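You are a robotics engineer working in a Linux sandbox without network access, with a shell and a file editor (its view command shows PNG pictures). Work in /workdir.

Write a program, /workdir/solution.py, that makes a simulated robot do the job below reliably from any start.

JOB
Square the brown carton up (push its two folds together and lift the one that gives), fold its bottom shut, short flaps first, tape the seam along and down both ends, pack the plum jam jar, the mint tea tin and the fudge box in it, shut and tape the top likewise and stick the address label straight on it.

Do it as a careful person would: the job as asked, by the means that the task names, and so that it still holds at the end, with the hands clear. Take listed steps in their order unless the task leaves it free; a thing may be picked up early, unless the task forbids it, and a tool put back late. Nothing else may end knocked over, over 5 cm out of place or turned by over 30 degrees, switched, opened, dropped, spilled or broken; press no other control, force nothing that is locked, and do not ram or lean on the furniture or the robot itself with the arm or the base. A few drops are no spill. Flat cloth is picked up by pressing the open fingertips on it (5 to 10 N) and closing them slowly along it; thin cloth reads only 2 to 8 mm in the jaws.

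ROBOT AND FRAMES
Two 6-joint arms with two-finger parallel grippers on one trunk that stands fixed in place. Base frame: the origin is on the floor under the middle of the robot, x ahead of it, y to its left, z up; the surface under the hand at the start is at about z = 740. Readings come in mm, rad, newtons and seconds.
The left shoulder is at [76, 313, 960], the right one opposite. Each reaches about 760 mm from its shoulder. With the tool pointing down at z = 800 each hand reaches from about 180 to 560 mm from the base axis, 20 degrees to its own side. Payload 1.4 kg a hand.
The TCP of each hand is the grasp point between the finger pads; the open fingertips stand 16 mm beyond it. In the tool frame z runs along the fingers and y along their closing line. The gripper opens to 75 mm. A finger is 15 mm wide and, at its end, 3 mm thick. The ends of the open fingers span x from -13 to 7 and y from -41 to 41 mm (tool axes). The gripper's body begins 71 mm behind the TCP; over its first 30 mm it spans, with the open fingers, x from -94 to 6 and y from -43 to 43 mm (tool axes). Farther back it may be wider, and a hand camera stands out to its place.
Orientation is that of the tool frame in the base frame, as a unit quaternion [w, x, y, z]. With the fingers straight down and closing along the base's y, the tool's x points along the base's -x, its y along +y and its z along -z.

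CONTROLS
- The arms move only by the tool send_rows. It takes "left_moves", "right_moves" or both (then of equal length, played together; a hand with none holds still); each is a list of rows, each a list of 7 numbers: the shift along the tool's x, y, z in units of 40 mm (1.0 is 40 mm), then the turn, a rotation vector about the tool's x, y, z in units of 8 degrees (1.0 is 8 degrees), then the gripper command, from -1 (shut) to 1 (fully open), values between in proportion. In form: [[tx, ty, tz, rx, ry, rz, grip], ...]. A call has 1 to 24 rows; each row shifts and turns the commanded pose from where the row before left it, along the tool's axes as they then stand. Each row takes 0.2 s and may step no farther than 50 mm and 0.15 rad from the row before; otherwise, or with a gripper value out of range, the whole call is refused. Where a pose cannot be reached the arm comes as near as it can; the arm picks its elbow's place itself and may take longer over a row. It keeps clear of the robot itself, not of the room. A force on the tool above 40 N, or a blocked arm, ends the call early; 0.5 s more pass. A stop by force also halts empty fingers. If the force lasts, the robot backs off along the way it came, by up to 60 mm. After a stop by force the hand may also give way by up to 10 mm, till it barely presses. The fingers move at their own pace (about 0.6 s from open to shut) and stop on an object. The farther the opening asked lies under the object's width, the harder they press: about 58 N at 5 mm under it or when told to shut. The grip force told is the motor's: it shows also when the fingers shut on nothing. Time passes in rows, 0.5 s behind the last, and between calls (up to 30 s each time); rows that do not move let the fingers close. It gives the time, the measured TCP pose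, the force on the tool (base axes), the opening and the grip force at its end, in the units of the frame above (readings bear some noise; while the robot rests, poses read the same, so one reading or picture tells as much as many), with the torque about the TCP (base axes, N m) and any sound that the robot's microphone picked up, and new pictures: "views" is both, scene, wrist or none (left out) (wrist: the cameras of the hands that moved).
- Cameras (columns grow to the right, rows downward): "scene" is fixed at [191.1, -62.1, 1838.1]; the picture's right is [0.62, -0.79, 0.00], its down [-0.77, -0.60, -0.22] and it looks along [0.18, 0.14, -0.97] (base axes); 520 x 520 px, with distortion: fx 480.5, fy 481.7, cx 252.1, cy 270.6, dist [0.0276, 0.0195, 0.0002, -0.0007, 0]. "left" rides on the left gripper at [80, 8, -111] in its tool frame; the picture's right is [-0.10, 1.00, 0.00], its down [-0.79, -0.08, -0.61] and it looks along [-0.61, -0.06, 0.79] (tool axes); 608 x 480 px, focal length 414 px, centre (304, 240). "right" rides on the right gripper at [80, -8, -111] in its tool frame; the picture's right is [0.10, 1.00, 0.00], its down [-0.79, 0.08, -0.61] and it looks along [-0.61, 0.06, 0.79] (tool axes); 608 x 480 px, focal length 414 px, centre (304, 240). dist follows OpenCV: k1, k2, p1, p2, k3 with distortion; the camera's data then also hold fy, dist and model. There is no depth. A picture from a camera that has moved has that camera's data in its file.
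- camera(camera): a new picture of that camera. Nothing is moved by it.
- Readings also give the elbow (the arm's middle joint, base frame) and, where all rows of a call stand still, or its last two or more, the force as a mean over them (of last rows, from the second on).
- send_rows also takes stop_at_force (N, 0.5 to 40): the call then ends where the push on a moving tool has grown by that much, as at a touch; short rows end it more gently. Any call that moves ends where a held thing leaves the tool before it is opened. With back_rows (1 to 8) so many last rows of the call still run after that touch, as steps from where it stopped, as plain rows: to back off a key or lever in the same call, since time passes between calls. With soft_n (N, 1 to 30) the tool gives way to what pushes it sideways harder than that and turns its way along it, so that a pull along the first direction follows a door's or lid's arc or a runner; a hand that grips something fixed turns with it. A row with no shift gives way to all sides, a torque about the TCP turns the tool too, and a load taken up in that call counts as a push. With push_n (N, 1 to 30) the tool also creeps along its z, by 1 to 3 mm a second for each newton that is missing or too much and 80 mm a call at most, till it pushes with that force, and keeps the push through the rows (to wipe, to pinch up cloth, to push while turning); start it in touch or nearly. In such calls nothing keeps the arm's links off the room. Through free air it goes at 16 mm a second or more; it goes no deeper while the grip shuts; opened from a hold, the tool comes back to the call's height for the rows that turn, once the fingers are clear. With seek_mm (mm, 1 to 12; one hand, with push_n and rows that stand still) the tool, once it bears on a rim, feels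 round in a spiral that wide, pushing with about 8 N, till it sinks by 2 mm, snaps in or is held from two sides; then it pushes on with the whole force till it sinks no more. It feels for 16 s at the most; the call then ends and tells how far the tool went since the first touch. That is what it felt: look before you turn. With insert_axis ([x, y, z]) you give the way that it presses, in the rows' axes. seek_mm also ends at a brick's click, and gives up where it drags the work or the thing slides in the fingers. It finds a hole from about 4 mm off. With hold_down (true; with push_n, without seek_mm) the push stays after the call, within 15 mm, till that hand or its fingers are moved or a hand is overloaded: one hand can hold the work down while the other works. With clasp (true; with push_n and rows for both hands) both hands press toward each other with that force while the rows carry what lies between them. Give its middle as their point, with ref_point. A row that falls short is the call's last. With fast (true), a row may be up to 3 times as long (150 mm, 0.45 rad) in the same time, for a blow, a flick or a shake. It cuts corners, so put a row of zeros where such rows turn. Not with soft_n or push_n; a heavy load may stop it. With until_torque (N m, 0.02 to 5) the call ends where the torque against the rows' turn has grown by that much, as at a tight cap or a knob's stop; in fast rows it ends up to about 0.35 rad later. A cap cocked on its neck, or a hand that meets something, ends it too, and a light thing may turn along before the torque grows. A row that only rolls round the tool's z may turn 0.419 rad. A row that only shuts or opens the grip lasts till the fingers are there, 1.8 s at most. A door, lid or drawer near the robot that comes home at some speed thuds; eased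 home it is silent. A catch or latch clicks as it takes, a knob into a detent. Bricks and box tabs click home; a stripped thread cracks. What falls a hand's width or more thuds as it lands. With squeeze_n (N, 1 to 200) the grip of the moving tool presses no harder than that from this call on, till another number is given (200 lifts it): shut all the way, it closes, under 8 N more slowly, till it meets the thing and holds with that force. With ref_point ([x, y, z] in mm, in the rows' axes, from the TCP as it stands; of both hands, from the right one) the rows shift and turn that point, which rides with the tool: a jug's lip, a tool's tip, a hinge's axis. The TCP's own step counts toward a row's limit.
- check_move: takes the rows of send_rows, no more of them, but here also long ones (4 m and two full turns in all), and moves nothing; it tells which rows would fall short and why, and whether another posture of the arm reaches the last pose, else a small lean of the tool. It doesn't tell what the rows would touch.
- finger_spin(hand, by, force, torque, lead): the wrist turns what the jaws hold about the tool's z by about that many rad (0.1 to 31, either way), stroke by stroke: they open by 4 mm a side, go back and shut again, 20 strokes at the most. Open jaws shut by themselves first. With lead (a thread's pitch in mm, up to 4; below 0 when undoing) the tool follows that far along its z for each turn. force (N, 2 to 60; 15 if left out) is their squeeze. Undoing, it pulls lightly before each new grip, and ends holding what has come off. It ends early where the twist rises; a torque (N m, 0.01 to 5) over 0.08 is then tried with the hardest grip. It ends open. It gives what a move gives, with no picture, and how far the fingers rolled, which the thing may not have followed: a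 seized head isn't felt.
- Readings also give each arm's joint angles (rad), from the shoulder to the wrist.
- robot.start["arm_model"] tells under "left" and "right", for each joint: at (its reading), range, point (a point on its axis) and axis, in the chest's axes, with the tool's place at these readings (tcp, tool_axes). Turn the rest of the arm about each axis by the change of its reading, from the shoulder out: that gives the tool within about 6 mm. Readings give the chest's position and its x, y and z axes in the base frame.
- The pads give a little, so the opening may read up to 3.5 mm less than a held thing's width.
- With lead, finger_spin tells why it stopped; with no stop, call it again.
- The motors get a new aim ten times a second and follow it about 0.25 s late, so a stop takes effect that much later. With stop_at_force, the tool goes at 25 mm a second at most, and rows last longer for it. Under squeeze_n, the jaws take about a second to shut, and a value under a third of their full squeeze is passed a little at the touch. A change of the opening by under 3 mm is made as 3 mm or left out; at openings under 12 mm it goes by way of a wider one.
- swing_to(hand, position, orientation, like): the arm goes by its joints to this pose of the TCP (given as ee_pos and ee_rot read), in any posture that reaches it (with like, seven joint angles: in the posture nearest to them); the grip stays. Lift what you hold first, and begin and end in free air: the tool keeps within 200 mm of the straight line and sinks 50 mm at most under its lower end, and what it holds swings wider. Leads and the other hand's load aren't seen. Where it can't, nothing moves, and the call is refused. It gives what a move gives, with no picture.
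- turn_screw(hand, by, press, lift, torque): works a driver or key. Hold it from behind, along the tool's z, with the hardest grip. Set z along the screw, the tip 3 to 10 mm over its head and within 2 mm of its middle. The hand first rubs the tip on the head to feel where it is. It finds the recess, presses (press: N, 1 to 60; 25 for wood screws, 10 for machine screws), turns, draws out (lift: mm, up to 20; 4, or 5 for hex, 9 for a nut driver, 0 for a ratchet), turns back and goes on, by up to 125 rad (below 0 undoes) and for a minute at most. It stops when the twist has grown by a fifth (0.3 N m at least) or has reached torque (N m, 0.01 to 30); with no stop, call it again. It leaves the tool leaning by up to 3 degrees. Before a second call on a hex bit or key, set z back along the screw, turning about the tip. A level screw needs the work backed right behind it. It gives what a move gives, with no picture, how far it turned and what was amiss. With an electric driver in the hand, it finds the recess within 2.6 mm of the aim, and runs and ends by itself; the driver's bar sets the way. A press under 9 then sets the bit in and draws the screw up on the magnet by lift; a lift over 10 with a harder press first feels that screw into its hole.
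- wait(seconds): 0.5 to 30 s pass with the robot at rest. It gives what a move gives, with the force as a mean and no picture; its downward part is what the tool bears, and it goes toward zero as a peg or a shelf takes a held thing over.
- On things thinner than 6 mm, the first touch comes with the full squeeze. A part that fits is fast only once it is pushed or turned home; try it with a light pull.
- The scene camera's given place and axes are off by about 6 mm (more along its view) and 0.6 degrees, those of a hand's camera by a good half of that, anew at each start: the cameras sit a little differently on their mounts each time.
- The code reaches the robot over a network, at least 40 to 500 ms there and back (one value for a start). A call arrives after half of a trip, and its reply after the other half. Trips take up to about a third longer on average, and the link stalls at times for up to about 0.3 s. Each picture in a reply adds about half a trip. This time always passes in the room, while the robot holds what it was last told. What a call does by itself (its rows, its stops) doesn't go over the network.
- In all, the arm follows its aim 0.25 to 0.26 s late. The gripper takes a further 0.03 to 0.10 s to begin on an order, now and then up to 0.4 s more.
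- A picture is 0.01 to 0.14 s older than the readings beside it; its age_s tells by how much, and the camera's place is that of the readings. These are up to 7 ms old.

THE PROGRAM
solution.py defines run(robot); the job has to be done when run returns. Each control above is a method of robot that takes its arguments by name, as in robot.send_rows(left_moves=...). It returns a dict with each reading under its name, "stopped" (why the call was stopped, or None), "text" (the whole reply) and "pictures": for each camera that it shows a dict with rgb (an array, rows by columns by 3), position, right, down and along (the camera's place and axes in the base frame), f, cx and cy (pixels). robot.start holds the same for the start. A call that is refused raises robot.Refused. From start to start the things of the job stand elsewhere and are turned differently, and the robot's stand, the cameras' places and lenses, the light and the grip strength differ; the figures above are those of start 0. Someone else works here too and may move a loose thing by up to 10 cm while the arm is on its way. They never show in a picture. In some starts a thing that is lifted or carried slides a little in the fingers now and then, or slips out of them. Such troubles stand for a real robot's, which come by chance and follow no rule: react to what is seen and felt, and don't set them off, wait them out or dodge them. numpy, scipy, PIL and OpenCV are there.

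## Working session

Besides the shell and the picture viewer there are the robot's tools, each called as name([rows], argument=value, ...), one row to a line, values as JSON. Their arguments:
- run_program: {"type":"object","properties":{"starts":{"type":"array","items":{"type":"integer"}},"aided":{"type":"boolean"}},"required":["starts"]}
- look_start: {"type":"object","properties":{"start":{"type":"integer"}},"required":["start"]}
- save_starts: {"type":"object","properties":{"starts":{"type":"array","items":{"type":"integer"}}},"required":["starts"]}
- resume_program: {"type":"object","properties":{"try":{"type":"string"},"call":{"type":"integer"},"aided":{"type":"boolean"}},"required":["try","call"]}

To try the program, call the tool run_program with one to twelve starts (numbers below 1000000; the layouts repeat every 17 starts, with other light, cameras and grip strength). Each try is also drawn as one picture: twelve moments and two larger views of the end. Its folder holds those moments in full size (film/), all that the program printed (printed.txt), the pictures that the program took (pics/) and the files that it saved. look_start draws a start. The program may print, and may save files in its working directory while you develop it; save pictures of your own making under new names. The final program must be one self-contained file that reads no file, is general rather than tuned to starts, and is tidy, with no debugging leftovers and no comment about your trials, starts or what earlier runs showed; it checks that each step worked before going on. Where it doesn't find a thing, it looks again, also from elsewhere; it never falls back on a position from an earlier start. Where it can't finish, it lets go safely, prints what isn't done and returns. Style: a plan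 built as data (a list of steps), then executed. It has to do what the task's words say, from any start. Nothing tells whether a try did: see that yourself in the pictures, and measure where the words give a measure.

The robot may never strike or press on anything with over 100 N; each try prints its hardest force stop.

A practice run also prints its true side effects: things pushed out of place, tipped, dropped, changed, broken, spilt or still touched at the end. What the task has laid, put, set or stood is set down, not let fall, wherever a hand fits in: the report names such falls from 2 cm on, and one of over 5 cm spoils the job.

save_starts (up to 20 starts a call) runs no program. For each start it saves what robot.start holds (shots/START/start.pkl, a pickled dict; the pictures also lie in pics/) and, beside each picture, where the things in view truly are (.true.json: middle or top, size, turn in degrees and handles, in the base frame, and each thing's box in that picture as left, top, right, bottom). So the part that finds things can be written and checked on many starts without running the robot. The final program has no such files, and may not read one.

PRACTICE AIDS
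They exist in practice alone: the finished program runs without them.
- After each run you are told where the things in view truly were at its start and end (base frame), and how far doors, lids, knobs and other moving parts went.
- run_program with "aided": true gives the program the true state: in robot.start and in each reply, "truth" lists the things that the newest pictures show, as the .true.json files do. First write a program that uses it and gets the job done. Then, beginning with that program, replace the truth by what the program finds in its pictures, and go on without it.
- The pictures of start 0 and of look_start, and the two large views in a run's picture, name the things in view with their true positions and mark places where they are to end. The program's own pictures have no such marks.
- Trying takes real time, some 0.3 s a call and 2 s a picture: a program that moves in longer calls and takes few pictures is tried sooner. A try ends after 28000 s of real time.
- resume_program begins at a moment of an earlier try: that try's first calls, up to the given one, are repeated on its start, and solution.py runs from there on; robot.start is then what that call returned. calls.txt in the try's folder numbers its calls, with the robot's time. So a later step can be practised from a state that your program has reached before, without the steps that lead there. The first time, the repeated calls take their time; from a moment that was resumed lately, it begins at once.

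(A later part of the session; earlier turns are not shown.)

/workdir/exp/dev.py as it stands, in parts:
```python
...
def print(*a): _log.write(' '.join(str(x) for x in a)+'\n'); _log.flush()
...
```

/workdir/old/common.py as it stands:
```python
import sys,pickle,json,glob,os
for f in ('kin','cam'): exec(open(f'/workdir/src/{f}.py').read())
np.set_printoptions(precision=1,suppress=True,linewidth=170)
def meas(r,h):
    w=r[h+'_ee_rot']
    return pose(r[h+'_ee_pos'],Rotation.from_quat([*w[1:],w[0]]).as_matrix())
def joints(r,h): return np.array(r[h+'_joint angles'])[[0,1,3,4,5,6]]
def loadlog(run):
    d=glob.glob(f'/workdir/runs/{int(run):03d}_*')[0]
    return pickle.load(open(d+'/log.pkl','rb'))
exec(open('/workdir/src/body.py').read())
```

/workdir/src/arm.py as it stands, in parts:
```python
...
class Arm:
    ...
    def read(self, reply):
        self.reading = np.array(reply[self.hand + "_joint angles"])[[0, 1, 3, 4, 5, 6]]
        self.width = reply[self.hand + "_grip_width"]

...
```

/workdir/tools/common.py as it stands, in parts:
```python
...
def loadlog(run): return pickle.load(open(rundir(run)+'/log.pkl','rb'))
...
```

```bash
cd /workdir && cat src/kin.py src/carton.py
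```

```text
import collections
import contextlib
import itertools
import re

import cv2
import numpy as np
from scipy.ndimage import uniform_filter
from scipy.spatial.distance import cdist
from scipy.spatial.transform import Rotation

# ---------------------------------------------------------------- geometry (mm, degrees)

X, Y, Z = np.eye(3)
HANDS = ("left", "right")
OTHER = {"left": "right", "right": "left"}
FINGERS_DOWN = np.diag([-1.0, 1.0, -1.0])


class Failed(Exception):
    """A step could not be done."""


class Blocked(Failed):
    """No free way was found; nothing has moved."""


def can(plan, *args):
    with contextlib.suppress(Failed):
        plan(*args)
        return True
    return False


def vec(*a):
    return np.array(a, float)


def norm(v):
    return np.linalg.norm(v, axis=-1)


def unit(v):
    v = np.asarray(v, float)
    return v / norm(v)[..., None]


def sin(deg):
    return np.sin(np.radians(deg))


def cos(deg):
    return np.cos(np.radians(deg))


def bearing(v):
    return np.degrees(np.arctan2(v[1], v[0]))


def wrap(deg, period=360.0):
    return (deg + period / 2) % period - period / 2


def about(k, rad):
    """Rotation matrices about the k-th axis."""
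    c, s = np.cos(rad), np.sin(rad)
    i, j = (k + 1) % 3, (k + 2) % 3
    R = np.zeros(np.shape(rad) + (3, 3))
    R[..., k, k] = 1
    R[..., i, i] = R[..., j, j] = c
    R[..., i, j], R[..., j, i] = -s, s
    return R


def rx(deg):
    return about(0, np.radians(deg))


def ry(deg):
    return about(1, np.radians(deg))


def rz(deg):
    return about(2, np.radians(deg))


def rotvec(R):
    return np.degrees(Rotation.from_matrix(R).as_rotvec())


def from_rotvec(deg):
    return Rotation.from_rotvec(np.radians(deg)).as_matrix()


def pose(p=(0, 0, 0), R=np.eye(3)):
    p = np.asarray(p, float)
    T = np.zeros(np.broadcast_shapes(p.shape[:-1], R.shape[:-2]) + (4, 4))
    T[..., :3, :3], T[..., :3, 3], T[..., 3, 3] = R, p, 1
    return T


def flat(x, y, yaw=0.0, z=0.0):
    return pose(np.stack(np.broadcast_arrays(x, y, z), -1), rz(yaw))


def inv(T):
    return np.linalg.inv(T)


def apply(T, p):
    return np.asarray(p, float) @ T[:3, :3].T + T[:3, 3]


def shifted(T, d):
    return pose(T[..., :3, 3] + d, T[..., :3, :3])


def blend(A, B, s):
    return pose(A[:3, 3] * (1 - s) + B[:3, 3] * s,
                A[:3, :3] @ from_rotvec(s * rotvec(A[:3, :3].T @ B[:3, :3])))


def gap(A, B):
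    """Distance and angle between two poses."""
    return norm(A[:3, 3] - B[:3, 3]), norm(rotvec(A[:3, :3].T @ B[:3, :3]))


def turned(R):
    return pose((0, 0, 0), R)


def axes_zx(z, x):
    z = unit(z)
    x = unit(x - z * np.sum(x * z, -1, keepdims=True))
    return np.stack([x, np.cross(z, x), z], -1)


def down(yaw=0.0, lean=0.0, roll=0.0):
    """Fingers down; lean swings the tips towards yaw, roll turns the hand about its fingers."""
    return rz(yaw) @ ry(-np.asarray(lean)) @ rz(roll) @ FINGERS_DOWN


def grid(*values):
    """All combinations of the values, one array for each."""
    if min(map(len, values)) == 0:
        raise Failed("no way to do it is left")
    return np.array(list(itertools.product(*values)), float).T


def nearest(options, wish, scale=1.0):
    return options[np.argsort(norm((options - wish) * scale), kind="stable")]


# ---------------------------------------------------------------- arm model (joints in rad)

SIDE = {"left": -1.0, "right": 1.0}
LOW = vec(-2.583, -1.536, 0.035, -1.536, 0.035, -2.059)
HIGH = vec(3.019, 2.059, 3.054, 1.536, 3.107, 2.059)
STIFFNESS = vec(80, 80, 80, 10, 10, 10)
UPPER, FORE, FORE_UP, WRIST, REACH, CRANK = 264.0, 245.0, 60.0, 74.0, 166.3, 44.0
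TOOL_AT_ZERO = np.column_stack([-Z, Y, X])
BASE_SHIFT = {hand: np.zeros(3) for hand in HANDS}  # set by the calibration


def arm_base(hand):
    return vec(60.0, -300.0 * SIDE[hand], 960.0) + BASE_SHIFT[hand]


def chain(hand, q):
    """Tool pose, a point on each joint's axis, and each axis."""
    s, q = SIDE[hand], np.moveaxis(q, -1, 0)
    R1 = about(2, s * q[0])
    shoulder = arm_base(hand) + R1 @ (20.0 * X)
    elbow = shoulder + R1 @ about(1, q[1]) @ (UPPER * Z)
    pitch = q[1] + q[2] - np.pi / 2
    wrist = elbow + R1 @ about(1, pitch) @ vec(FORE, 0, FORE_UP)
    R4 = R1 @ about(1, pitch + q[3])
    centre = wrist + R4 @ (WRIST * X)
    R = R4 @ about(2, -s * (q[4] - np.pi / 2)) @ about(0, s * q[5]) @ TOOL_AT_ZERO
    across = R1[..., 1]
    points = np.stack([0 * centre + arm_base(hand), shoulder, elbow, wrist, centre, centre], -2)
    axes = np.stack([s * R1[..., 2], across, across, across, -s * R4[..., 2], s * R[..., 2]], -2)
    return pose(centre + R @ vec(CRANK, 0, REACH), R), points, axes


def fk(hand, q):
    return chain(hand, q)[0]


def ik(hand, T):
    """Joint angles of the elbow-up posture; beyond reach the elbow comes out straight."""
    s, R = SIDE[hand], T[..., :3, :3]
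    w = T[..., :3, 3] - R @ vec(CRANK, 0, REACH) - arm_base(hand)
    a = np.arctan2(w[..., 1], w[..., 0])
    M = about(2, -a) @ R @ TOOL_AT_ZERO.T
    pitch = np.arctan2(-M[..., 2, 0], M[..., 0, 0])
    pitch = pitch + 2 * np.pi * (pitch < -np.pi / 2)
    r = norm(w[..., :2]) - 20.0 - WRIST * np.cos(pitch)
    h = w[..., 2] + WRIST * np.sin(pitch)
    d, fore = np.hypot(r, h), np.hypot(FORE, FORE_UP)
    q2 = np.arctan2(r, h) - np.arccos(np.clip((UPPER**2 + d * d - fore**2) / (2 * UPPER * d), -1, 1))
    q3 = np.arccos(np.clip((d * d - UPPER**2 - fore**2) / (2 * UPPER * fore), -1, 1)) + np.arctan2(FORE_UP, FORE)
    return np.stack([s * a, q2, q3, pitch - q2 - q3 + np.pi / 2,
                     np.pi / 2 - s * np.arcsin(np.clip(M[..., 1, 0], -1, 1)),
                     s * np.arctan2(-M[..., 1, 2], M[..., 1, 1])], -1)


def margin(q):
    """How far the joints stand inside their ranges and the arm's stretch."""
    return np.minimum(np.minimum(q - LOW, HIGH - q).min(-1), q[..., 2] - 0.45)


def torques(hand, q, force, point):
    _, p, a = chain(hand, q)
    lever = (np.asarray(point)[..., None, :] - p) / 1000.0
    return np.sum(a * np.cross(lever, np.asarray(force)[..., None, :]), -1)


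def give(hand, T, direction):
    """By how many mm the fingertips yield to a newton."""
    return 1000 * np.sum(torques(hand, ik(hand, T), direction, T[..., :3, 3]) ** 2 / STIFFNESS, -1)


def loaded(hand, T, force, point=(-3.0, 0.0, 16.0)):
    """The aim with which the soft arm stands at T while it exerts force at a point of the tool."""
    q = ik(hand, T)
    return fk(hand, q + torques(hand, q, force, T[..., :3, :3] @ point + T[..., :3, 3]) / STIFFNESS)

# ---------------------------------------------------------------- the carton's shape

LONG, SHORT, BOARD, FLAP = 220.0, 150.0, 3.5, 76.0
WALL_LENGTH = vec(LONG, SHORT, LONG, SHORT)
HALF_DEPTH = vec(50.5, 47.0, 50.5, 47.0)
LYING = np.column_stack([-Y, Z, -X])


def panel_frames(shear, flaps):
    """Frames of the four walls, then of the upper and the lower flaps: x along the hinge, y inward, z outward."""
    shear, flaps = np.asarray(shear, float)[..., None], np.asarray(flaps, float)
    across = vec(-1, 0, 1, 0) * SHORT / 2
    walls = flat(vec(0, 1, 0, -1) * LONG / 2 + across * cos(shear), across * sin(shear),
                 vec(0, 0, 180, 180) + vec(0, 1, 0, 1) * shear)
    upper = walls @ pose(HALF_DEPTH[:, None] * Z, rx(-flaps[..., :4]))
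    lower = walls @ turned(ry(180)) @ pose(HALF_DEPTH[:, None] * Z, rx(-flaps[..., 4:]))
    return np.concatenate(np.broadcast_arrays(walls, upper, lower), -3)


def lying_pose(place, shear):
    """The carton's frame when it lies on the wall whose middle is at place (x, y, yaw), its bottom to the robot."""
    offset = np.stack(np.broadcast_arrays(0.0, -SHORT / 2 * cos(shear), TABLE + BOARD + SHORT / 2 * sin(shear)), -1)
    return flat(*place) @ pose(offset, LYING)


class Carton:
    """Walls 0 and 2 are the long ones. Flaps 0 to 3 are at the end being worked on; 0 degrees is open, 90 shut."""

    def __init__(self, T, shear=90.0, flaps=(0,) * 8):
        self.T, self.shear, self.flaps = T, shear, np.array(flaps, float)

    @property
    def taped(self):
        return self.flaps[4:].min() > 60

    def frames(self):
        return self.T @ panel_frames(self.shear, self.flaps)

    def shapes(self, but=()):
        parts = [((0, -BOARD / 2, 0), (a, BOARD, 2 * h)) for a, h in zip(WALL_LENGTH, HALF_DEPTH)]
        parts += [((0, -BOARD / 2, FLAP / 2), (a - 2 * BOARD, BOARD, FLAP)) for a in np.tile(WALL_LENGTH, 2)]
        return [Box(F @ pose(p), size) for k, (F, (p, size)) in enumerate(zip(self.frames(), parts)) if k not in but]

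    def base(self):
        """Place (x, y, yaw) of the wall that the lying carton rests on."""
        return vec(*self.frames()[0, :2, 3], bearing(-self.T[:3, 2]))
```

```bash
cd /workdir && cat exp/dev.py exp/r.py tools/b tools/t; ls runs 2>/dev/null | tail -5; ls -d *try* tries 2>/dev/null | head
```

```text
# ================================================================ development only
import pickle, json, os, time, traceback
np.set_printoptions(precision=1,suppress=True,linewidth=170)
_log=open('out.txt','w')
def print(*a): _log.write(' '.join(str(x) for x in a)+'\n'); _log.flush()
RESUME=None
_tr=open('trace.txt','w')
class Spy:
    def __init__(s,robot,n): s.robot=robot; s.start=robot.start; s.n=n; s.log=[]; s.Refused=robot.Refused; s.last=robot.start
    def __getattr__(s,name):
        def f(**kw):
            r=getattr(s.robot,name)(**kw); s.n+=1; s.last=r
            s.log.append(dict(n=s.n,name=name,r={k:v for k,v in r.items() if k!='pictures'}))
            if 'left_joint angles' in r and s.job:
                import sys; fr=sys._getframe(1)
                while fr.f_code.co_name in('call','move','grip','grasp','ease','<dictcomp>'): fr=fr.f_back
                o=f'{s.n} {fr.f_code.co_name}:{fr.f_lineno} t{r["time_s"]:.0f}'
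                for h,a in s.job.arms.items():
                    a.read(r)
                    if h+'_moves' in kw or kw.get('hand')==h or name=='wait': o+=f' {h[0]} {apply(a.pose,TOE)} F{a.effort(TOE)} w{a.width:.0f}'
                s.log[-1]['order']={h:(ik(h,a.command),a.heading.copy(),ik(h,a.aim)-a.offset) for h,a in s.job.arms.items()}
                _tr.write(' '.join(o.split())+'\n'); _tr.flush()
            if r.get('stopped'): print('  STOP',s.n,r['stopped'][:150])
            for l in r.get('text','').split('\n')[1:]:
                if ':' not in l[:50] and l.strip() or 'sound' in l or 'heard' in l and not re.fullmatch('heard: (rip,? ?)+',l.strip()): print('  NOTE',s.n,l[:150])
            return r
        return f
class _P(pickle.Pickler):
    def reducer_override(s,o):
        if isinstance(o,type) and globals().get(o.__name__) is o and o.__module__==Spy.__module__: return (_cls,(o.__name__,))
        return NotImplemented
    def persistent_id(s,o): return '_cls' if o is _cls else None
def _cls(n): return globals()[n]
class _U(pickle.Unpickler):
    def persistent_load(s,p): return _cls
def mark(job,name):
    d=dict(job.__dict__); d.pop('robot'); d.pop('left',0); d.pop('kinds',0); d['views']=d['views'] if name=='1' else []; d['_base']=dict(BASE_SHIFT)
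    with open(f'state_{name}.pkl','wb') as f: _P(f).dump((job.robot.n,d))
    print('== mark',name,'call',job.robot.n,'t',[e['r']['time_s'] for e in [{'r':{'time_s':0}}]+job.robot.log if 'time_s' in e['r']][-1],'real %.0f'%(time.time()-_t0))
def _rundir(run):
    import glob
    n,_,s=str(run).partition('_')
    return glob.glob(f'/workdir/runs/{int(n):03d}_'+(f'start{s}' if s else '*'))[0]
def load_state(run,name):
    return _U(open(_rundir(run)+f'/state_{name}.pkl','rb')).load()
def call_time(run,name):
    return float(re.search(r'== mark %s call \d+ t (\S+)'%name,open(_rundir(run)+'/out.txt').read())[1])
_t0=time.time()
def show(job,*hs):
    for h in hs or HANDS:
        a=job.arms[h]; print('  ',job.robot.n,h[0],'tip',a.tip,'e',a.pose[:3,3]-a.aim[:3,3],rotvec(a.pose[:3,:3]@a.aim[:3,:3].T),'F',a.effort(),'w',a.width)
def truth(job,cam='scene'):
    return {t['name']:t for t in job.call('camera',camera=cam).get('truth',[])}
def angles(t):
    o=[]
    for n,e in t.items():
        if n=='brown carton': o.append('C%s y%s t%s'%([int(x) for x in e['centre']],e['yaw'],e['tilt']))
        elif n.startswith('brown carton') and 'now' in e and (abs(e['now'])>3 or 'wall' in n) and n[13:]!='back wall': o.append(''.join(w[0] for w in n.split()[2:])+'=%d'%e['now'])
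    print('     A',' '.join(sorted(o)))
def run(robot):
    job=JOB(robot); job.robot=Spy(robot,0); job.robot.job=job
    if RESUME:
        job.robot.n,d=load_state(*min(RESUME,key=lambda r:abs(call_time(*r)-robot.start['time_s']))); job.__dict__.update(d); BASE_SHIFT.update(d['_base'])
        for n,g in getattr(job,'goods',{}).items(): g.way=[k for k in goods_to_pack() if k.name==n][0].way
    try: main(job)
    except Exception: print(traceback.format_exc()[-900:])
    finally: pickle.dump(job.robot.log,open('log.pkl','wb'))
JOB=Body
def step(f,job,*a):
    try: return f(job,*a)
    except Failed as e:
        if not globals().get('DRY'): raise
        print('# dry',f.__name__,e)
RESUME=[('100_201','5')]
LAST=7
_ps=plan_setting; _n=[0]
def plan_setting(job,c):
    _n[0]+=1
    if _n[0]==1: raise Failed('forced')
    return _ps(job,c)
#!/bin/bash
cd /workdir; cat $(cat src/ORDER) exp/dev.py exp/aid.py $1 > solution.py; python3 - <<'P'
g={'__name__':'sol'}; import os; s=open('solution.py').read(); os.makedirs('/tmp/dry',exist_ok=True); os.chdir('/tmp/dry'); exec(compile(s,'solution.py','exec'),g)
for r in g['RESUME'] or (): print('resume',os.path.basename(g['_rundir'](r[0])),'call',g['load_state'](*r)[0],g['call_time'](*r))
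P
python3 tools/undef.py solution.py
#!/bin/bash
# troubles of a run, short
cd /workdir; for d in runs/$(printf %03d $1)_*${2:-}; do echo "## ${d#*start} (L$((${d#*start}%17))) $(tail -1 $d/out.txt | cut -c1-70)"; awk '/^-- /{s=$2} /trouble|Error|STOP|NOTE|does not show/{l=$0; sub(/trouble as I [^:]*:/,"",l); sub(/stopped in row/,"",l); l=substr(l,1,95); if(l!=p && l!~/held thing left/ || s>17 && s!=22 && l!=p) print s":"l; p=l}' $d/out.txt | tr -s ' '; done
100_start199
100_start201
100_start202
100_start203
101_start201
```

```bash
cd /workdir && cat src/body.py; cat tools/common.py
```

```text
# ---------------------------------------------------------------- shapes and clearance

TABLE = 740.0
OPEN = 75.0
TIP = vec(-3.0, 0.0, 16.0)
TOE = vec(5.0, 0.0, 15.0)  # the corner of the fingers' ends on the camera's side
FINGERTIP = np.array([  # x, y beyond the pad, z, radius
    [-10, 1.5, 13, 3], [4, 1.5, 13, 3], [-15, 3, 4, 4], [-6, 3, 4, 4], [3, 3, 4, 4]], float)
FINGER = np.array([
    [-22, 5, -7, 6], [-11, 5, -7, 6], [1, 5, -7, 6], [-33, 8, -21, 8], [-17, 8, -21, 8], [-1, 8, -21, 8],
    [-50, 10, -37, 10], [-27, 10, -37, 10], [-3, 10, -37, 10], [-86, 12, -54, 13], [-60, 12, -54, 13],
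    [-33, 12, -54, 13], [-6, 12, -54, 13], [3, 20, -54, 5], [3, 15, -38, 4]], float)
PALM = np.array([[x, y, -72, 15] for x in (-83, -46, -9) for y in (-31, 0, 31)]
                + [[x, y, -62, 6] for x in (-90, 2) for y in (-39, 39)] + [[-84, 0, -94, 16], [-44, 0, -105, 31], [-44, 0, -135, 31], [-44, 0, -168, 31]]
                + [[x, 0, -118, 7] for x in (0, 20, 40, 60)] + [[85, 0, -116, 18]], float)
N_TIP, N_FINGER = 2 * len(FINGERTIP), 2 * (len(FINGERTIP) + len(FINGER))
LINK_RADII = vec(38, 36, 30, 36, 36, 32, 32, 34, 38, 42, 48, 40, 40, 50, 50)
NOTHING = np.zeros((0, 4))


YAW, LEAN, TWIST = grid(range(-180, 180, 15), range(0, 91, 10), range(-180, 180, 20))
YAW, LEAN, TWIST = (a[(LEAN > 0) | (YAW == 0)] for a in (YAW, LEAN, TWIST))
ATTITUDES = down(YAW, LEAN, TWIST - YAW)


def tip_at(p, R):
    """The tool pose that puts the middle of the fingers' ends at p."""
    return pose(np.asarray(p, float) - R @ TIP, R)


def overhang(normal, R):
    """How far the corners of the shut fingers' ends stand out against a surface's normal."""
    return np.sum(np.abs(np.sum(R * normal[..., None], -2)) * vec(9, 3, 0), -1, keepdims=True)


def touch_at(p, normal, R):
    """The tool pose in which the shut fingers' ends just touch a surface at p."""
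    return tip_at(p + normal * overhang(normal, R), R)


def toes(p, towards, slant, lean, side):
    """Poses with the toe at p, the fingers' flat slanting towards a direction, and the fingers leaning across it."""
    R = axes_zx(towards * sin(slant)[:, None] - Z * cos(slant)[:, None], side[:, None] * np.cross(Z, towards)) @ ry(-lean)
    return pose(p - R @ TOE, R)


def hand_balls(opening):
    jaws = [(part + vec(0, opening / 2, 0, 0)) * vec(1, s, 1, 1) for part in (FINGERTIP, FINGER) for s in (1, -1)]
    return np.vstack(jaws + [PALM])


def placed(T, balls):
    p = balls[:, :3] @ np.swapaxes(T[..., :3, :3], -1, -2) + T[..., None, :3, 3]
    return np.concatenate([p, np.broadcast_to(balls[:, 3:], p.shape[:-1] + (1,))], -1)


def body(hand, q, opening, load=NOTHING):
    """Spheres round the fingertips, the fingers, the hand, the arm and the load, in this order."""
    T, p, a = chain(hand, q)
    p, a = np.moveaxis(p, -2, 0), np.moveaxis(a, -2, 0)
    ahead = -SIDE[hand] * a[4]
    pts = [p[4] + ahead * 50, p[4] + ahead * 72, (p[3] + p[4]) / 2, p[3] + a[3] * 15, p[3] - a[3] * 15]
    pts += [p[3] + (p[2] - p[3]) * s for s in (0.15, 0.32, 0.5, 0.7, 0.85, 1.0)]
    pts += [p[2] + (p[1] - p[2]) * s for s in (0.3, 0.6, 1.0)] + [p[0] - 40 * Z]
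    pts = np.stack(pts, -2)
    links = np.concatenate([pts, np.broadcast_to(LINK_RADII[:, None], pts.shape[:-1] + (1,))], -1)
    return np.concatenate([placed(T, hand_balls(opening)), links, placed(T, load)], -2)


def bulky(balls):
    """The robot keeps its arms' links farther from each other than they need to be."""
    return balls + np.interp(balls[..., 3:], (20, 30, 38, 42), (4, 10, 12, 28)) * vec(0, 0, 0, 1)


class Box:
    def __init__(self, T, size):
        self.T, self.half = T, np.asarray(size, float) / 2

    def bounds(self):
        return self.T[:3, 3] + np.outer((-1, 1), np.abs(self.T[:3, :3]) @ self.half)

    def beyond(self, points):
        return np.abs(self.T[:3, :3].T @ (points - self.T[:3, 3:])) - self.half[:, None]

    def distances(self, balls):
        """The gap to each ball; here the balls stand in columns."""
        d = self.beyond(balls[:3])
        return np.sqrt(np.sum(np.maximum(d, 0) ** 2, 0)) + np.minimum(d.max(0), 0) - balls[3]

    def crossings(self, start, d):
        return np.sort([(-self.half - start) / d, (self.half - start) / d], 0)

    def hides(self, points, eye):
        d = (eye - points) @ self.T[:3, :3] + 1e-9
        near, far = self.crossings(apply(inv(self.T), points), d)
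        return np.maximum(near.max(-1), 3 / norm(d)) < np.minimum(far.min(-1), 1)


class Cylinder(Box):
    def beyond(self, points):
        x, y, z = self.T[:3, :3].T @ (points - self.T[:3, 3:])
        return np.array([np.hypot(x, y), np.abs(z)]) - self.half[1:, None]

    def crossings(self, start, d):
        p, v = start[:, :2], d[:, :2]
        middle = -np.sum(p * v, 1) / np.sum(v * v, 1)
        width = np.sqrt(np.maximum((self.half[0] - 1) ** 2 - norm(p + middle[:, None] * v) ** 2, 0)) / norm(v)
        return np.stack([(middle - width, middle + width), super().crossings(start, d)[..., 2]], -1)


class Balls:
    def __init__(self, balls):
        self.balls = balls

    def bounds(self):
        return np.min(self.balls[:, :3] - self.balls[:, 3:], 0), np.max(self.balls[:, :3] + self.balls[:, 3:], 0)

    def distances(self, balls):
        gaps = cdist(self.balls[:, :3], balls[:3].T)
        gaps -= self.balls[:, 3:]
        return gaps.min(0) - balls[3]

    def hides(self, points, eye):
        d, centres = unit(points - eye), self.balls[:, :3] - eye
        depth = np.clip(d @ centres.T, 0, norm(points - eye)[:, None] - 3)
        return (norm(centres - depth[..., None] * d[:, None]) < self.balls[:, 3]).any(-1)


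class Mount(Box):
    """A part that carries the arms; their thick roots do not count against it."""

    def distances(self, balls):
        return super().distances(balls) + 500 * (balls[3] >= 40)


def standing(T, size, foot=TABLE):
    """A box that stands where T does."""
    return Box(pose((T[0, 3], T[1, 3], foot + size[2] / 2), T[:3, :3]), size)


def clearance(balls, shapes, far=50.0):
    """The least gap between each set of balls and the shapes, where it is under far."""
    columns = np.ascontiguousarray(balls.reshape(-1, 4).T)
    lows, highs = columns[:3] - columns[3] - far, columns[:3] + columns[3] + far
    lowest, highest, gaps = lows.min(1), highs.max(1), np.full(columns.shape[1], far)
    for shape in shapes:
        low, high = shape.bounds()
        if np.all(lowest < high) and np.all(highest > low):
            near = np.flatnonzero(np.all((lows < high[:, None]) & (highs > low[:, None]), 0))
            gaps[near] = np.minimum(gaps[near], shape.distances(columns[:, near]))
    return gaps.reshape(balls.shape[:-1]).min(-1)


LATTICE = grid(np.linspace(-1, 1, 7), (-1, 1), np.linspace(-1, 1, 4)).T
CHEST = Mount(pose((50, 0, 834)), (224, 864, 66))
TRUNK = [CHEST, Box(pose((-35, 0, 1200)), (40, 40, 800)), *(Mount(pose((65, y, 935)), (110, 110, 150)) for y in (-300, 300))]
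TABLETOP = Box(pose((500, 0, TABLE - 100)), (3000, 3000, 200))


# ---------------------------------------------------------------- paths

def between(a, b, step=0.04):
    return np.linspace(a, b, int(np.abs(b - a).max() / step) + 2)


def find_path(start, goal, room, rng):
    """Joint waypoints from start to goal; room tells for postures how much clearance they have to spare."""
    ends = np.minimum(room(np.array([start, goal])), 0) - 1.5

    def free(a, b):
        q = between(a, b)
        allowed = [slack * np.clip(1.5 - np.abs(q - end).max(1) / 0.25, 0, 1) for end, slack in zip((start, goal), ends)]
        return np.all(room(q) >= np.minimum(*allowed))

    trees = [[(start, None)], [(goal, None)]]
    path = [start, goal] if free(start, goal) else None
    for n in range(2500):
        if path:
            break
        grown, far = trees[n % 2], trees[1 - n % 2]
        aim = start + (goal - start) * rng.random() + rng.normal(0, 0.25 + n / 1500, 6) - vec(0, 0.2, 0.1, 0, 0, 0)
        near = min(grown, key=lambda node: norm(node[0] - aim))
        aim = near[0] + (aim - near[0]) * min(1, rng.uniform(0.15, 0.9) / norm(aim - near[0]))
        aim = np.clip(aim, np.maximum(LOW, vec(-9, -9, 0.5, -9, -9, -9)) + 0.12, HIGH - 0.12)
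        if not free(near[0], aim):
            continue
        grown.append((aim, near))
        meet = min(far, key=lambda node: norm(node[0] - aim))
        if free(aim, meet[0]):
            halves = [[], []]
            for half, node in zip(halves, (grown[-1], meet)[::-1 if n % 2 else 1]):
                while node:
                    half.append(node[0])
                    node = node[1]
            path = halves[0][::-1] + halves[1]
    if not path:
        raise Blocked("no free way for the arm")
    short = [path[0]]
    while len(path) > 1:
        path = path[next((k for k in range(len(path) - 1, 1, -1) if free(path[0], path[k])), 1):]
        short.append(path[0])
    return short
import sys,pickle,json,glob,os,time
_src=''.join(open('/workdir/'+f).read() for f in open('/workdir/src/ORDER').read().split())
exec(_src)
np.set_printoptions(precision=1,suppress=True,linewidth=170)
def meas(r,h):
    w=r[h+'_ee_rot']
    return pose(r[h+'_ee_pos'],Rotation.from_quat([*w[1:],w[0]]).as_matrix())
def joints(r,h): return np.array(r[h+'_joint angles'])[[0,1,3,4,5,6]]
def rundir(run):
    run=str(run); n,_,s=run.partition('_')
    return glob.glob(f'/workdir/runs/{int(n):03d}_'+(f'start{s}' if s else '*'))[0]
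def loadlog(run): return pickle.load(open(rundir(run)+'/log.pkl','rb'))
def _cls(n): return globals()[n]
class _U(pickle.Unpickler):
    def persistent_load(s,p): return _cls
def load_state(run,name):
    d=_U(open(rundir(run)+f'/state_{name}.pkl','rb')).load()[1]
    BASE_SHIFT.update(d.get('_base',{h:np.zeros(3) for h in HANDS})); return d
def load(f): return _U(open(f,'rb')).load()
TRUTH=pickle.load(open('/workdir/tools/truth.pkl','rb'))
def offline(run,name):
    job=Job.__new__(Job); job.__dict__.update(dict(kinds=dict(KINDS),dropped=set()),**load_state(run,name)); job.worth=0; job.kinds=dict(KINDS)
    for g in goods_to_pack(): job.goods[g.name].way=g.way
    return job
def pic_view(job,path):
    from PIL import Image
    j=json.load(open(path[:-4]+'.json')); j['rgb']=np.array(Image.open(path).convert('RGB')); v=View(j); h=path[:-4].split('_')[-1]; v.tint=job.tints[h]
    if h=='scene': return v
    r=pickle.load(open('/workdir/shots/0/start.pkl','rb')); a=job.arms[h]; v.hand=h; v.held=inv(meas(r,h))@View(r['pictures'][h]).T
    v.reading=ik(h,shifted(v.T@inv(v.held),BASE_SHIFT[h])); v.T=fk(h,v.reading+a.offset)@v.held@a.mount; v.mask_jaws(OPEN)
    return v
def draw(im,v,segs,col=(255,0,0),S=1):
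    for a,b in np.reshape(segs,(-1,2,3)):
        P=np.linspace(a,b,6); ok=apply(inv(v.T),P)[:,2]>20
        if ok.sum()>1: cv2.polylines(im,[(((v.project(P[ok])+.5)*S-.5)*16).astype(np.int32)],False,col,1,cv2.LINE_AA,4)
    return im
def box_edges(b):
    c=apply(b.T,grid((-1,1),(-1,1),(-1,1)).T*b.half)
    return np.array([(c[i],c[j]) for i in range(8) for j in range(i) if bin(i^j).count('1')==1])
def true_base(t):
    """place (x,y,yaw) of the flat carton's lower wall"""
    W={'brown carton':(0,0),'brown carton back wall':(0,-150),'brown carton left wall':(0,35),'brown carton right wall':(0,-185)}
    yaw=t['brown carton inside']['yaw']+90; n=[k for k in W if k in t][0]
    return vec(*(np.array(t[n]['centre'][:2])-rz(yaw)[:2,:2]@W[n]),yaw)
def survey85(s):
    d=load_state(f'85_{s}','survey')
    for v in d['views']+[d['scene']]:
        if v.hand and not hasattr(v,'held'): v.held=inv(fk(v.hand,v.reading))@v.told
        v.mask=np.ones(v.rgb.shape[:2],np.uint8)
        if v.hand: v.mask_jaws(v.opening); v.mask_balls(v.covers[0].balls)
        else: v.mask_points(apply(CHEST.T,LATTICE*CHEST.half)); v.mask_balls(np.vstack(d['parked']))
    for h in ('left','right',None):
        W=[v for v in d['views']+[d['scene']] if v.hand==h]; t=table_tint(W)
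        for v in W: v.tint=t
    return d
def true_places(t):
    P={n:vec(*t[n]['centre'][:2],t[n]['yaw']) for n in ('fudge box','plum jam jar','mint tea tin')}
    P['tray']=vec(*t['gift tray']['centre'][:2],t['gift tray']['yaw']); P['carton']=true_base(t)
    e=t['address label']; P['feeder']=vec(*apply(flat(*e['centre'][:2],e['yaw']+90),-57*X)[:2],e['yaw']+90)
    e=t['blue tape gun']; P['gun']=vec(*e['handles'][0][:2],e['yaw'])
    return P
def job85(s):
    f=f'/tmp/job85_{s}.pkl'; d=survey85(s); job=Job.__new__(Job); job.__dict__.update(d); job.worth=0; job.kinds=dict(KINDS); job.dropped=set(); job.places={}; job.taping_places={}; job.goods={g.name:g for g in goods_to_pack()}; job.gun_in_hand=inv(TAPING_GRASP)
    if not os.path.exists(f):
        V=d['views']; pickle.dump(dict(table=KINDS['table'].refine(V,KINDS['table'].search(V+[d['scene']],(550,-150),400)[0])[0],leaflet=leaflet_place(d['points'],V)),open(f,'wb'))
    P=pickle.load(open(f,'rb')); P.update(true_places(d['t0'])); job.put('tray',P['tray'])
    for n,p in P.items(): job.put(n,p)
    del job.things['unexplored']; job.expect(lying(P['carton'],2)); return job
def why(job,f,*a):
    job.worth=0
    try: f(job,*a); return '%4.1f'%job.worth
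    except Failed as e:
        import traceback; tb=[t.name for t in traceback.extract_tb(e.__traceback__)]; return ' '+[t for t in tb if t.startswith(('plan_','need_'))][-1][5:8]
def layout(s,name='2'):
    for f in sorted(glob.glob(f'/workdir/runs/*_start*/state_{name}.pkl'),reverse=True):
        r,st=re.search(r'runs/(\d+)_start(\d+)',f).groups()
        if int(st)%17==s and int(r)>=91: job=offline(f'{r}_{st}',name); job.tag=f'{r}_{st}'; return job
    job=job85(s); job.tag=f'85_{s}'; return job
def tidy(*a): print(re.sub(r' +',' ',re.sub(r'\.(?=[ \]])','',' '.join(map(str,a)))).replace('[ ','['),flush=True)
def run_pics(run):
    """call number -> (picture path, reply)"""
    P=sorted([p for p in glob.glob(rundir(run)+'/pics/*.png') if int(os.path.basename(p).split('_')[0])>0],key=lambda p:int(os.path.basename(p).split('_')[0]))
    C=[e for e in loadlog(run) if e['name']=='camera']
    assert len(P)==len(C),(len(P),len(C))
    return {e['n']:(p,e['r']) for e,p in zip(C,P)}
```

```bash
cd /workdir && cat runs/101_start201/out.txt | cut -c1-220 | head -60; python3 - <<'E'
exec(open('tools/common.py').read())
for e in loadlog('101_201'):
    t=e['r'].get('text','')
    if 'out of reach' in t or 'would meet' in t: print(e['n'],t[:700]); print('---')
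E
cat exp/aid.py; cat exp/q7.py
```

```text
-- 5 set the carton square
trouble as I set the carton square: no room or reach for the hands
-- 5 set the carton square
  NOTE 217 left hand out of reach, approached as far as the arm can: row 12 (row 12: the arm would meet the robot's body; short by 7.0 mm and 0.035 rad)
trouble as I set the carton square: the arm fell short of its way
     228 [423 82 799] y-90 sh48 [0 0 0 0]
-- 5 set the carton square
  NOTE 234 left hand out of reach, approached as far as the arm can: row 7 (row 7: the arm would meet the robot's body; short by 9.0 mm and 0.035 rad)
trouble as I set the carton square: the arm fell short of its way
     246 [404 101 758] y-90 sh12 [0 0 0 0]
-- 5 set the carton square
trouble as I set the carton square: no room or reach for the hands
-- 5 set the carton square
trouble as I set the carton square: no room or reach for the hands
-- 5 set the carton square
trouble as I set the carton square: no room or reach for the hands
-- 5 set the carton square
trouble as I set the carton square: no room or reach for the hands
GAVE UP no room or reach for the hands
LEFT OFF set the carton square no room or reach for the hands
217 time_s: 674.5
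left_ee_pos: [312.2, 136.0, 756.1]
left_ee_rot: [0.245, 0.719, 0.606, 0.237]
left_contact_force: [-1.2, -0.1, 13.3]
left_moment: [0.02, -0.03, -0.05]
left_grip_width: 0.0
left_grip_force: 44.5
left_joint angles: [0.955, 0.501, 0.0, 2.644, -0.506, 2.075, -0.918]
left_elbow: [144.9, 180.0, 1191.9]
left hand out of reach, approached as far as the arm can: row 12 (row 12: the arm would meet the robot's body; short by 7.0 mm and 0.035 rad)
right_ee_pos: [345.2, -92.9, 1019.8]
right_ee_rot: [0.18, -0.495, 0.843, 0.105]
right_contact_force: [-0.2, -1.0, -0.7]
right_moment: [0.03, 0.01, 0.03]
right_grip_width: 75.0
right_grip_force: 0.0
right_joint angles: [0.593, 0.115, 0.0, 1.552, 1.
---
234 time_s: 717.5
left_ee_pos: [315.4, 168.5, 763.4]
left_ee_rot: [-0.037, 0.881, 0.329, 0.337]
left_contact_force: [-2.2, 0.6, 8.7]
left_moment: [0.08, 0.03, -0.03]
left_grip_width: 0.0
left_grip_force: 41.6
left_joint angles: [0.981, 0.586, 0.0, 2.508, -0.052, 2.255, -1.482]
left_elbow: [152.1, 161.9, 1180.1]
left hand out of reach, approached as far as the arm can: row 7 (row 7: the arm would meet the robot's body; short by 9.0 mm and 0.035 rad)
right_ee_pos: [333.7, -92.5, 1019.6]
right_ee_rot: [0.181, -0.504, 0.838, 0.104]
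right_contact_force: [-2.0, -1.6, -0.7]
right_moment: [-0.01, 0.02, 0.06]
right_grip_width: 75.0
right_grip_force: 0.0
right_joint angles: [0.616, 0.077, 0.0, 1.595, 1.08
---

# ---- truth stand-ins and data collection
DRY_=lambda: globals().get('DRY')
def all_truth(job):
    t={x['name']:x for x in job.robot.start.get('truth',[])}
    for e in job.robot.log:
        for x in e['r'].get('truth',[]): t[x['name']]=x
    return t
def recent_truth(job,n):
    return {x['name']:x for e in job.robot.log[-n:] for x in e['r'].get('truth',[])}
def true_carton(t,old=None):
    W=['front','right','back','left']; fl=np.zeros(8) if old is None else old[1].copy(); sh=2.0 if old is None else old[0]; A=[];B=[]
    for n,e in t.items():
        w=n.split()[2:]
        if not n.startswith('brown carton') or 'now' not in e: continue
        if w[1]=='wall': sh=180-e['now'] if w[0]=='back' else e['now']
        else: fl[W.index(w[0])+4*(w[1]=='top')]=e['now']
    S=Carton(np.eye(4),sh,fl).shapes()
    for n,e in t.items():
        w=n.split()[2:]
        if not n.startswith('brown carton') or w==['inside']: continue
        k=0 if not w else W.index(w[0])+{'wall':0,'bottom':4,'top':8}[w[1]]
        A.append(S[k].T[:3,3]); B.append(e['centre'])
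        if 'axis' in e and k>3: A.append(Carton(np.eye(4),sh,fl).frames()[k,:3,3]); B.append(e['pivot'])
    A,B=np.array(A),np.array(B,float); R=Rotation.align_vectors(B-B.mean(0),A-A.mean(0))[0].as_matrix()
    return pose(B.mean(0)-R@A.mean(0),R),sh,fl
def carton_of(job,t):
    T,sh,fl=true_carton(t,getattr(job,'_tc',None)); job._tc=(sh,fl)
    V=[Carton(T,sh,fl),Carton(T@turned(rx(180)),180-sh,fl[[6,5,4,7,2,1,0,3]])]
    V+=[Carton(c.T@turned(rz(180)),c.shear,c.flaps[[2,3,0,1,6,7,4,5]]) for c in V]
    return min(V,key=lambda c:gap(c.T,job.carton.T)[1])
def cstr(c): return ' '.join(f"at {c.T[:3,3].round()} x{(c.T[:3,0]*100).round()} z{(c.T[:3,2]*100).round()} sh{c.shear:.0f} fl{c.flaps.astype(int)}".replace('.','').split())
def peek(job,cams=('scene',),say=True):
    t={}
    for c in cams: t.update(truth(job,c))
    c=carton_of(job,t)
    if say: print('  ',job.robot.n,cstr(c))
    return c
def keep(job,kind,**d):
    os.makedirs('data',exist_ok=True)
    with open(f'data/{job.robot.n:04d}_{kind}.pkl','wb') as f: _P(f).dump(dict(d,step=getattr(job,'_what',''),things=job.things,places=dict(job.places),poses={h:a.pose for h,a in job.arms.items()}))
def true_places(t):
    P={n:vec(*t[n]['centre'][:2],t[n]['yaw']) for n in (FUDGE,JAR,TIN) if n in t}
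    if 'gift tray' in t: P['tray']=vec(*t['gift tray']['centre'][:2],t['gift tray']['yaw'])
    if 'address label' in t: e=t['address label']; P['feeder']=vec(*apply(flat(*e['centre'][:2],e['yaw']+90),-57*X)[:2],e['yaw']+90)
    if 'blue tape gun' in t: e=t['blue tape gun']; P['gun']=vec(*e['handles'][0][:2],e['yaw'])
    return P
def miss(job,name):
    p=true_places(all_truth(job)).get(name)
    if p is None or name not in job.places: return ''
    e=job.places[name]-p; e[2]=wrap(e[2],180)*(name not in(JAR,TIN)); return e
def _logged(f):
    def g(job,*a,**k):
        r=f(job,*a,**k); name=[x for x in a if isinstance(x,str) and x in KINDS][0]
        if f.__name__=='locate' and len(a[1])<5: keep(job,'locate',views=a[1],name=name,truth=all_truth(job),ok=r,centre=a[2])
        e=miss(job,name)
        if not r or len(e) and abs(e).max()>4: print('    ',job.robot.n,f.__name__,name,r,job.places.get(name),'err',e)
        return r
    return g
locate,see_near=_logged(locate),_logged(see_near)
_look=Body.look
def look(job,camera):
    v=_look(job,camera); job.robot.views=job.robot.__dict__.get('views',[])[-4:]+[v]; return v
Body.look=look
_see_carton,_see_gun,_see_goods,_shows=see_carton,see_gun_in_hand,see_goods_in_hand,tape_shows
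def see_carton(job):
    if job.seen is job.carton and job.seen_at==job.moves: return
    e,n0,before=job.carton,job.robot.n,job.seen
    try: _see_carton(job)
    except Failed: keep(job,'lost',views=job.robot.views,expected=e,seen=before,truth=recent_truth(job,job.robot.n-n0)); raise
    t=recent_truth(job,job.robot.n-n0); c=job.carton; o=''; true=None
    try:
        true=carton_of(job,t); d=(c.T[:3,3]-true.T[:3,3]); o=' | err %.0f %.0f° sh%.0f fl%s'%(norm(d),gap(c.T,true.T)[1],c.shear-true.shear,(c.flaps-true.flaps)[:4].astype(int))
        if norm(d)<3.5 and gap(c.T,true.T)[1]<2 and abs(c.shear-true.shear)<4 and abs(c.flaps-true.flaps)[:4].max()<6: o=''
    except Exception: pass
    keep(job,'carton',views=job.views,expected=e,seen=before,found=c,true=true,truth=t,holds=job.arms['right'].holds)
    print('    ',job.robot.n,' '.join(f"{c.T[:3,3].round()} y{wrap(bearing(c.T[:,1])-90,180):.0f} sh{c.shear:.0f} {c.flaps[:4].astype(int)}{o}".replace('.','').split()))
    for n,g in job.goods.items():
        if g.packed and n in t and n in job._what: print('      ',n,apply(inv(c.T),t[n]['centre']),'tilt',t[n].get('tilt'))
def tape_shows(job):
    r=_shows(job)
    if not r: print('     tape does not show')
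    return r
def see_gun_in_hand(job):
    T=job.arms['right'].pose; n0=job.robot.n; _see_gun(job); G=T@job.gun_in_hand; t=recent_truth(job,job.robot.n-n0).get('blue tape gun')
    keep(job,'gunheld',views=job.robot.views[-3:],G=G,T=T,truth=t,carton=job.carton)
    if t:
        h,c=apply(inv(G),t['handles'][0][:3]),apply(inv(G),t['centre'])-(93.5,16,0); print('     gun',apply(inv(GUN_AS_TAKEN)@job.gun_in_hand,ROLLER)-ROLLER,'err',c+(c-h)*1.4)
def see_goods_in_hand(job,hand,goods):
    T=job.arms[hand].pose; n0=job.robot.n; F0=T@inv(goods.grasp); _see_goods(job,hand,goods); F=T@inv(goods.grasp); t=recent_truth(job,job.robot.n-n0).get(goods.name)
    keep(job,'goodsheld',views=job.robot.views[-2:],name=goods.name,F=F0,found=F,T=T,truth=t,carton=job.carton); m=goods.size[2]/2*Z
    if t: print('     held',apply(inv(F0)@F,m)-m,'err',apply(inv(F),t['centre'])-m,'tilt',t.get('tilt'),round(np.degrees(np.arccos(F[2,2]))),'w',job.arms[hand].width)
_feel=Body.feel_down
def feel_down(job,**p):
    r=_feel(job,**p); print('     felt',*[round(apply(T,TOE)[2]-TABLE,1) for T in r.values()]); return r
Body.feel_down=feel_down
_works=works
def works(job,step):
    n=[k for k,p in enumerate(PLAN) if p is step][0]
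    if step.look and step.look.__name__=='see_carton': step=step._replace(look=see_carton)
    job._what=step.what; n0=job.robot.n; print(f'-- {n} {step.what}')
    ok=_works(job,step)
    if ok:
        job._next=n+1
        if n==1: keep(job,'survey',points=job.points,truth=all_truth(job))
        if job.robot.n>n0: mark(job,str(n+1))
    return ok
def main(job):
    job.sounds=[]
    try: carry_out(job,PLAN[getattr(job,'_next',0):globals().get('LAST',99)]); print('DONE')
    except Failed as e: print('GAVE UP',e); leave_off(job); print('LEFT OFF',job.left[0].what,e)
JOB=Job
RESUME=('26','slid')
def main(job):
    goal=job.carton.base()
    step(loosen,job); see(job,dry=lying(goal,10)); mark(job,'loose')
    push_folds(job); see(job,dry=lying(goal,55)); mark(job,'pushed')
    set_square(job); see(job); job.call('wait',seconds=10); see(job); mark(job,'square')
```

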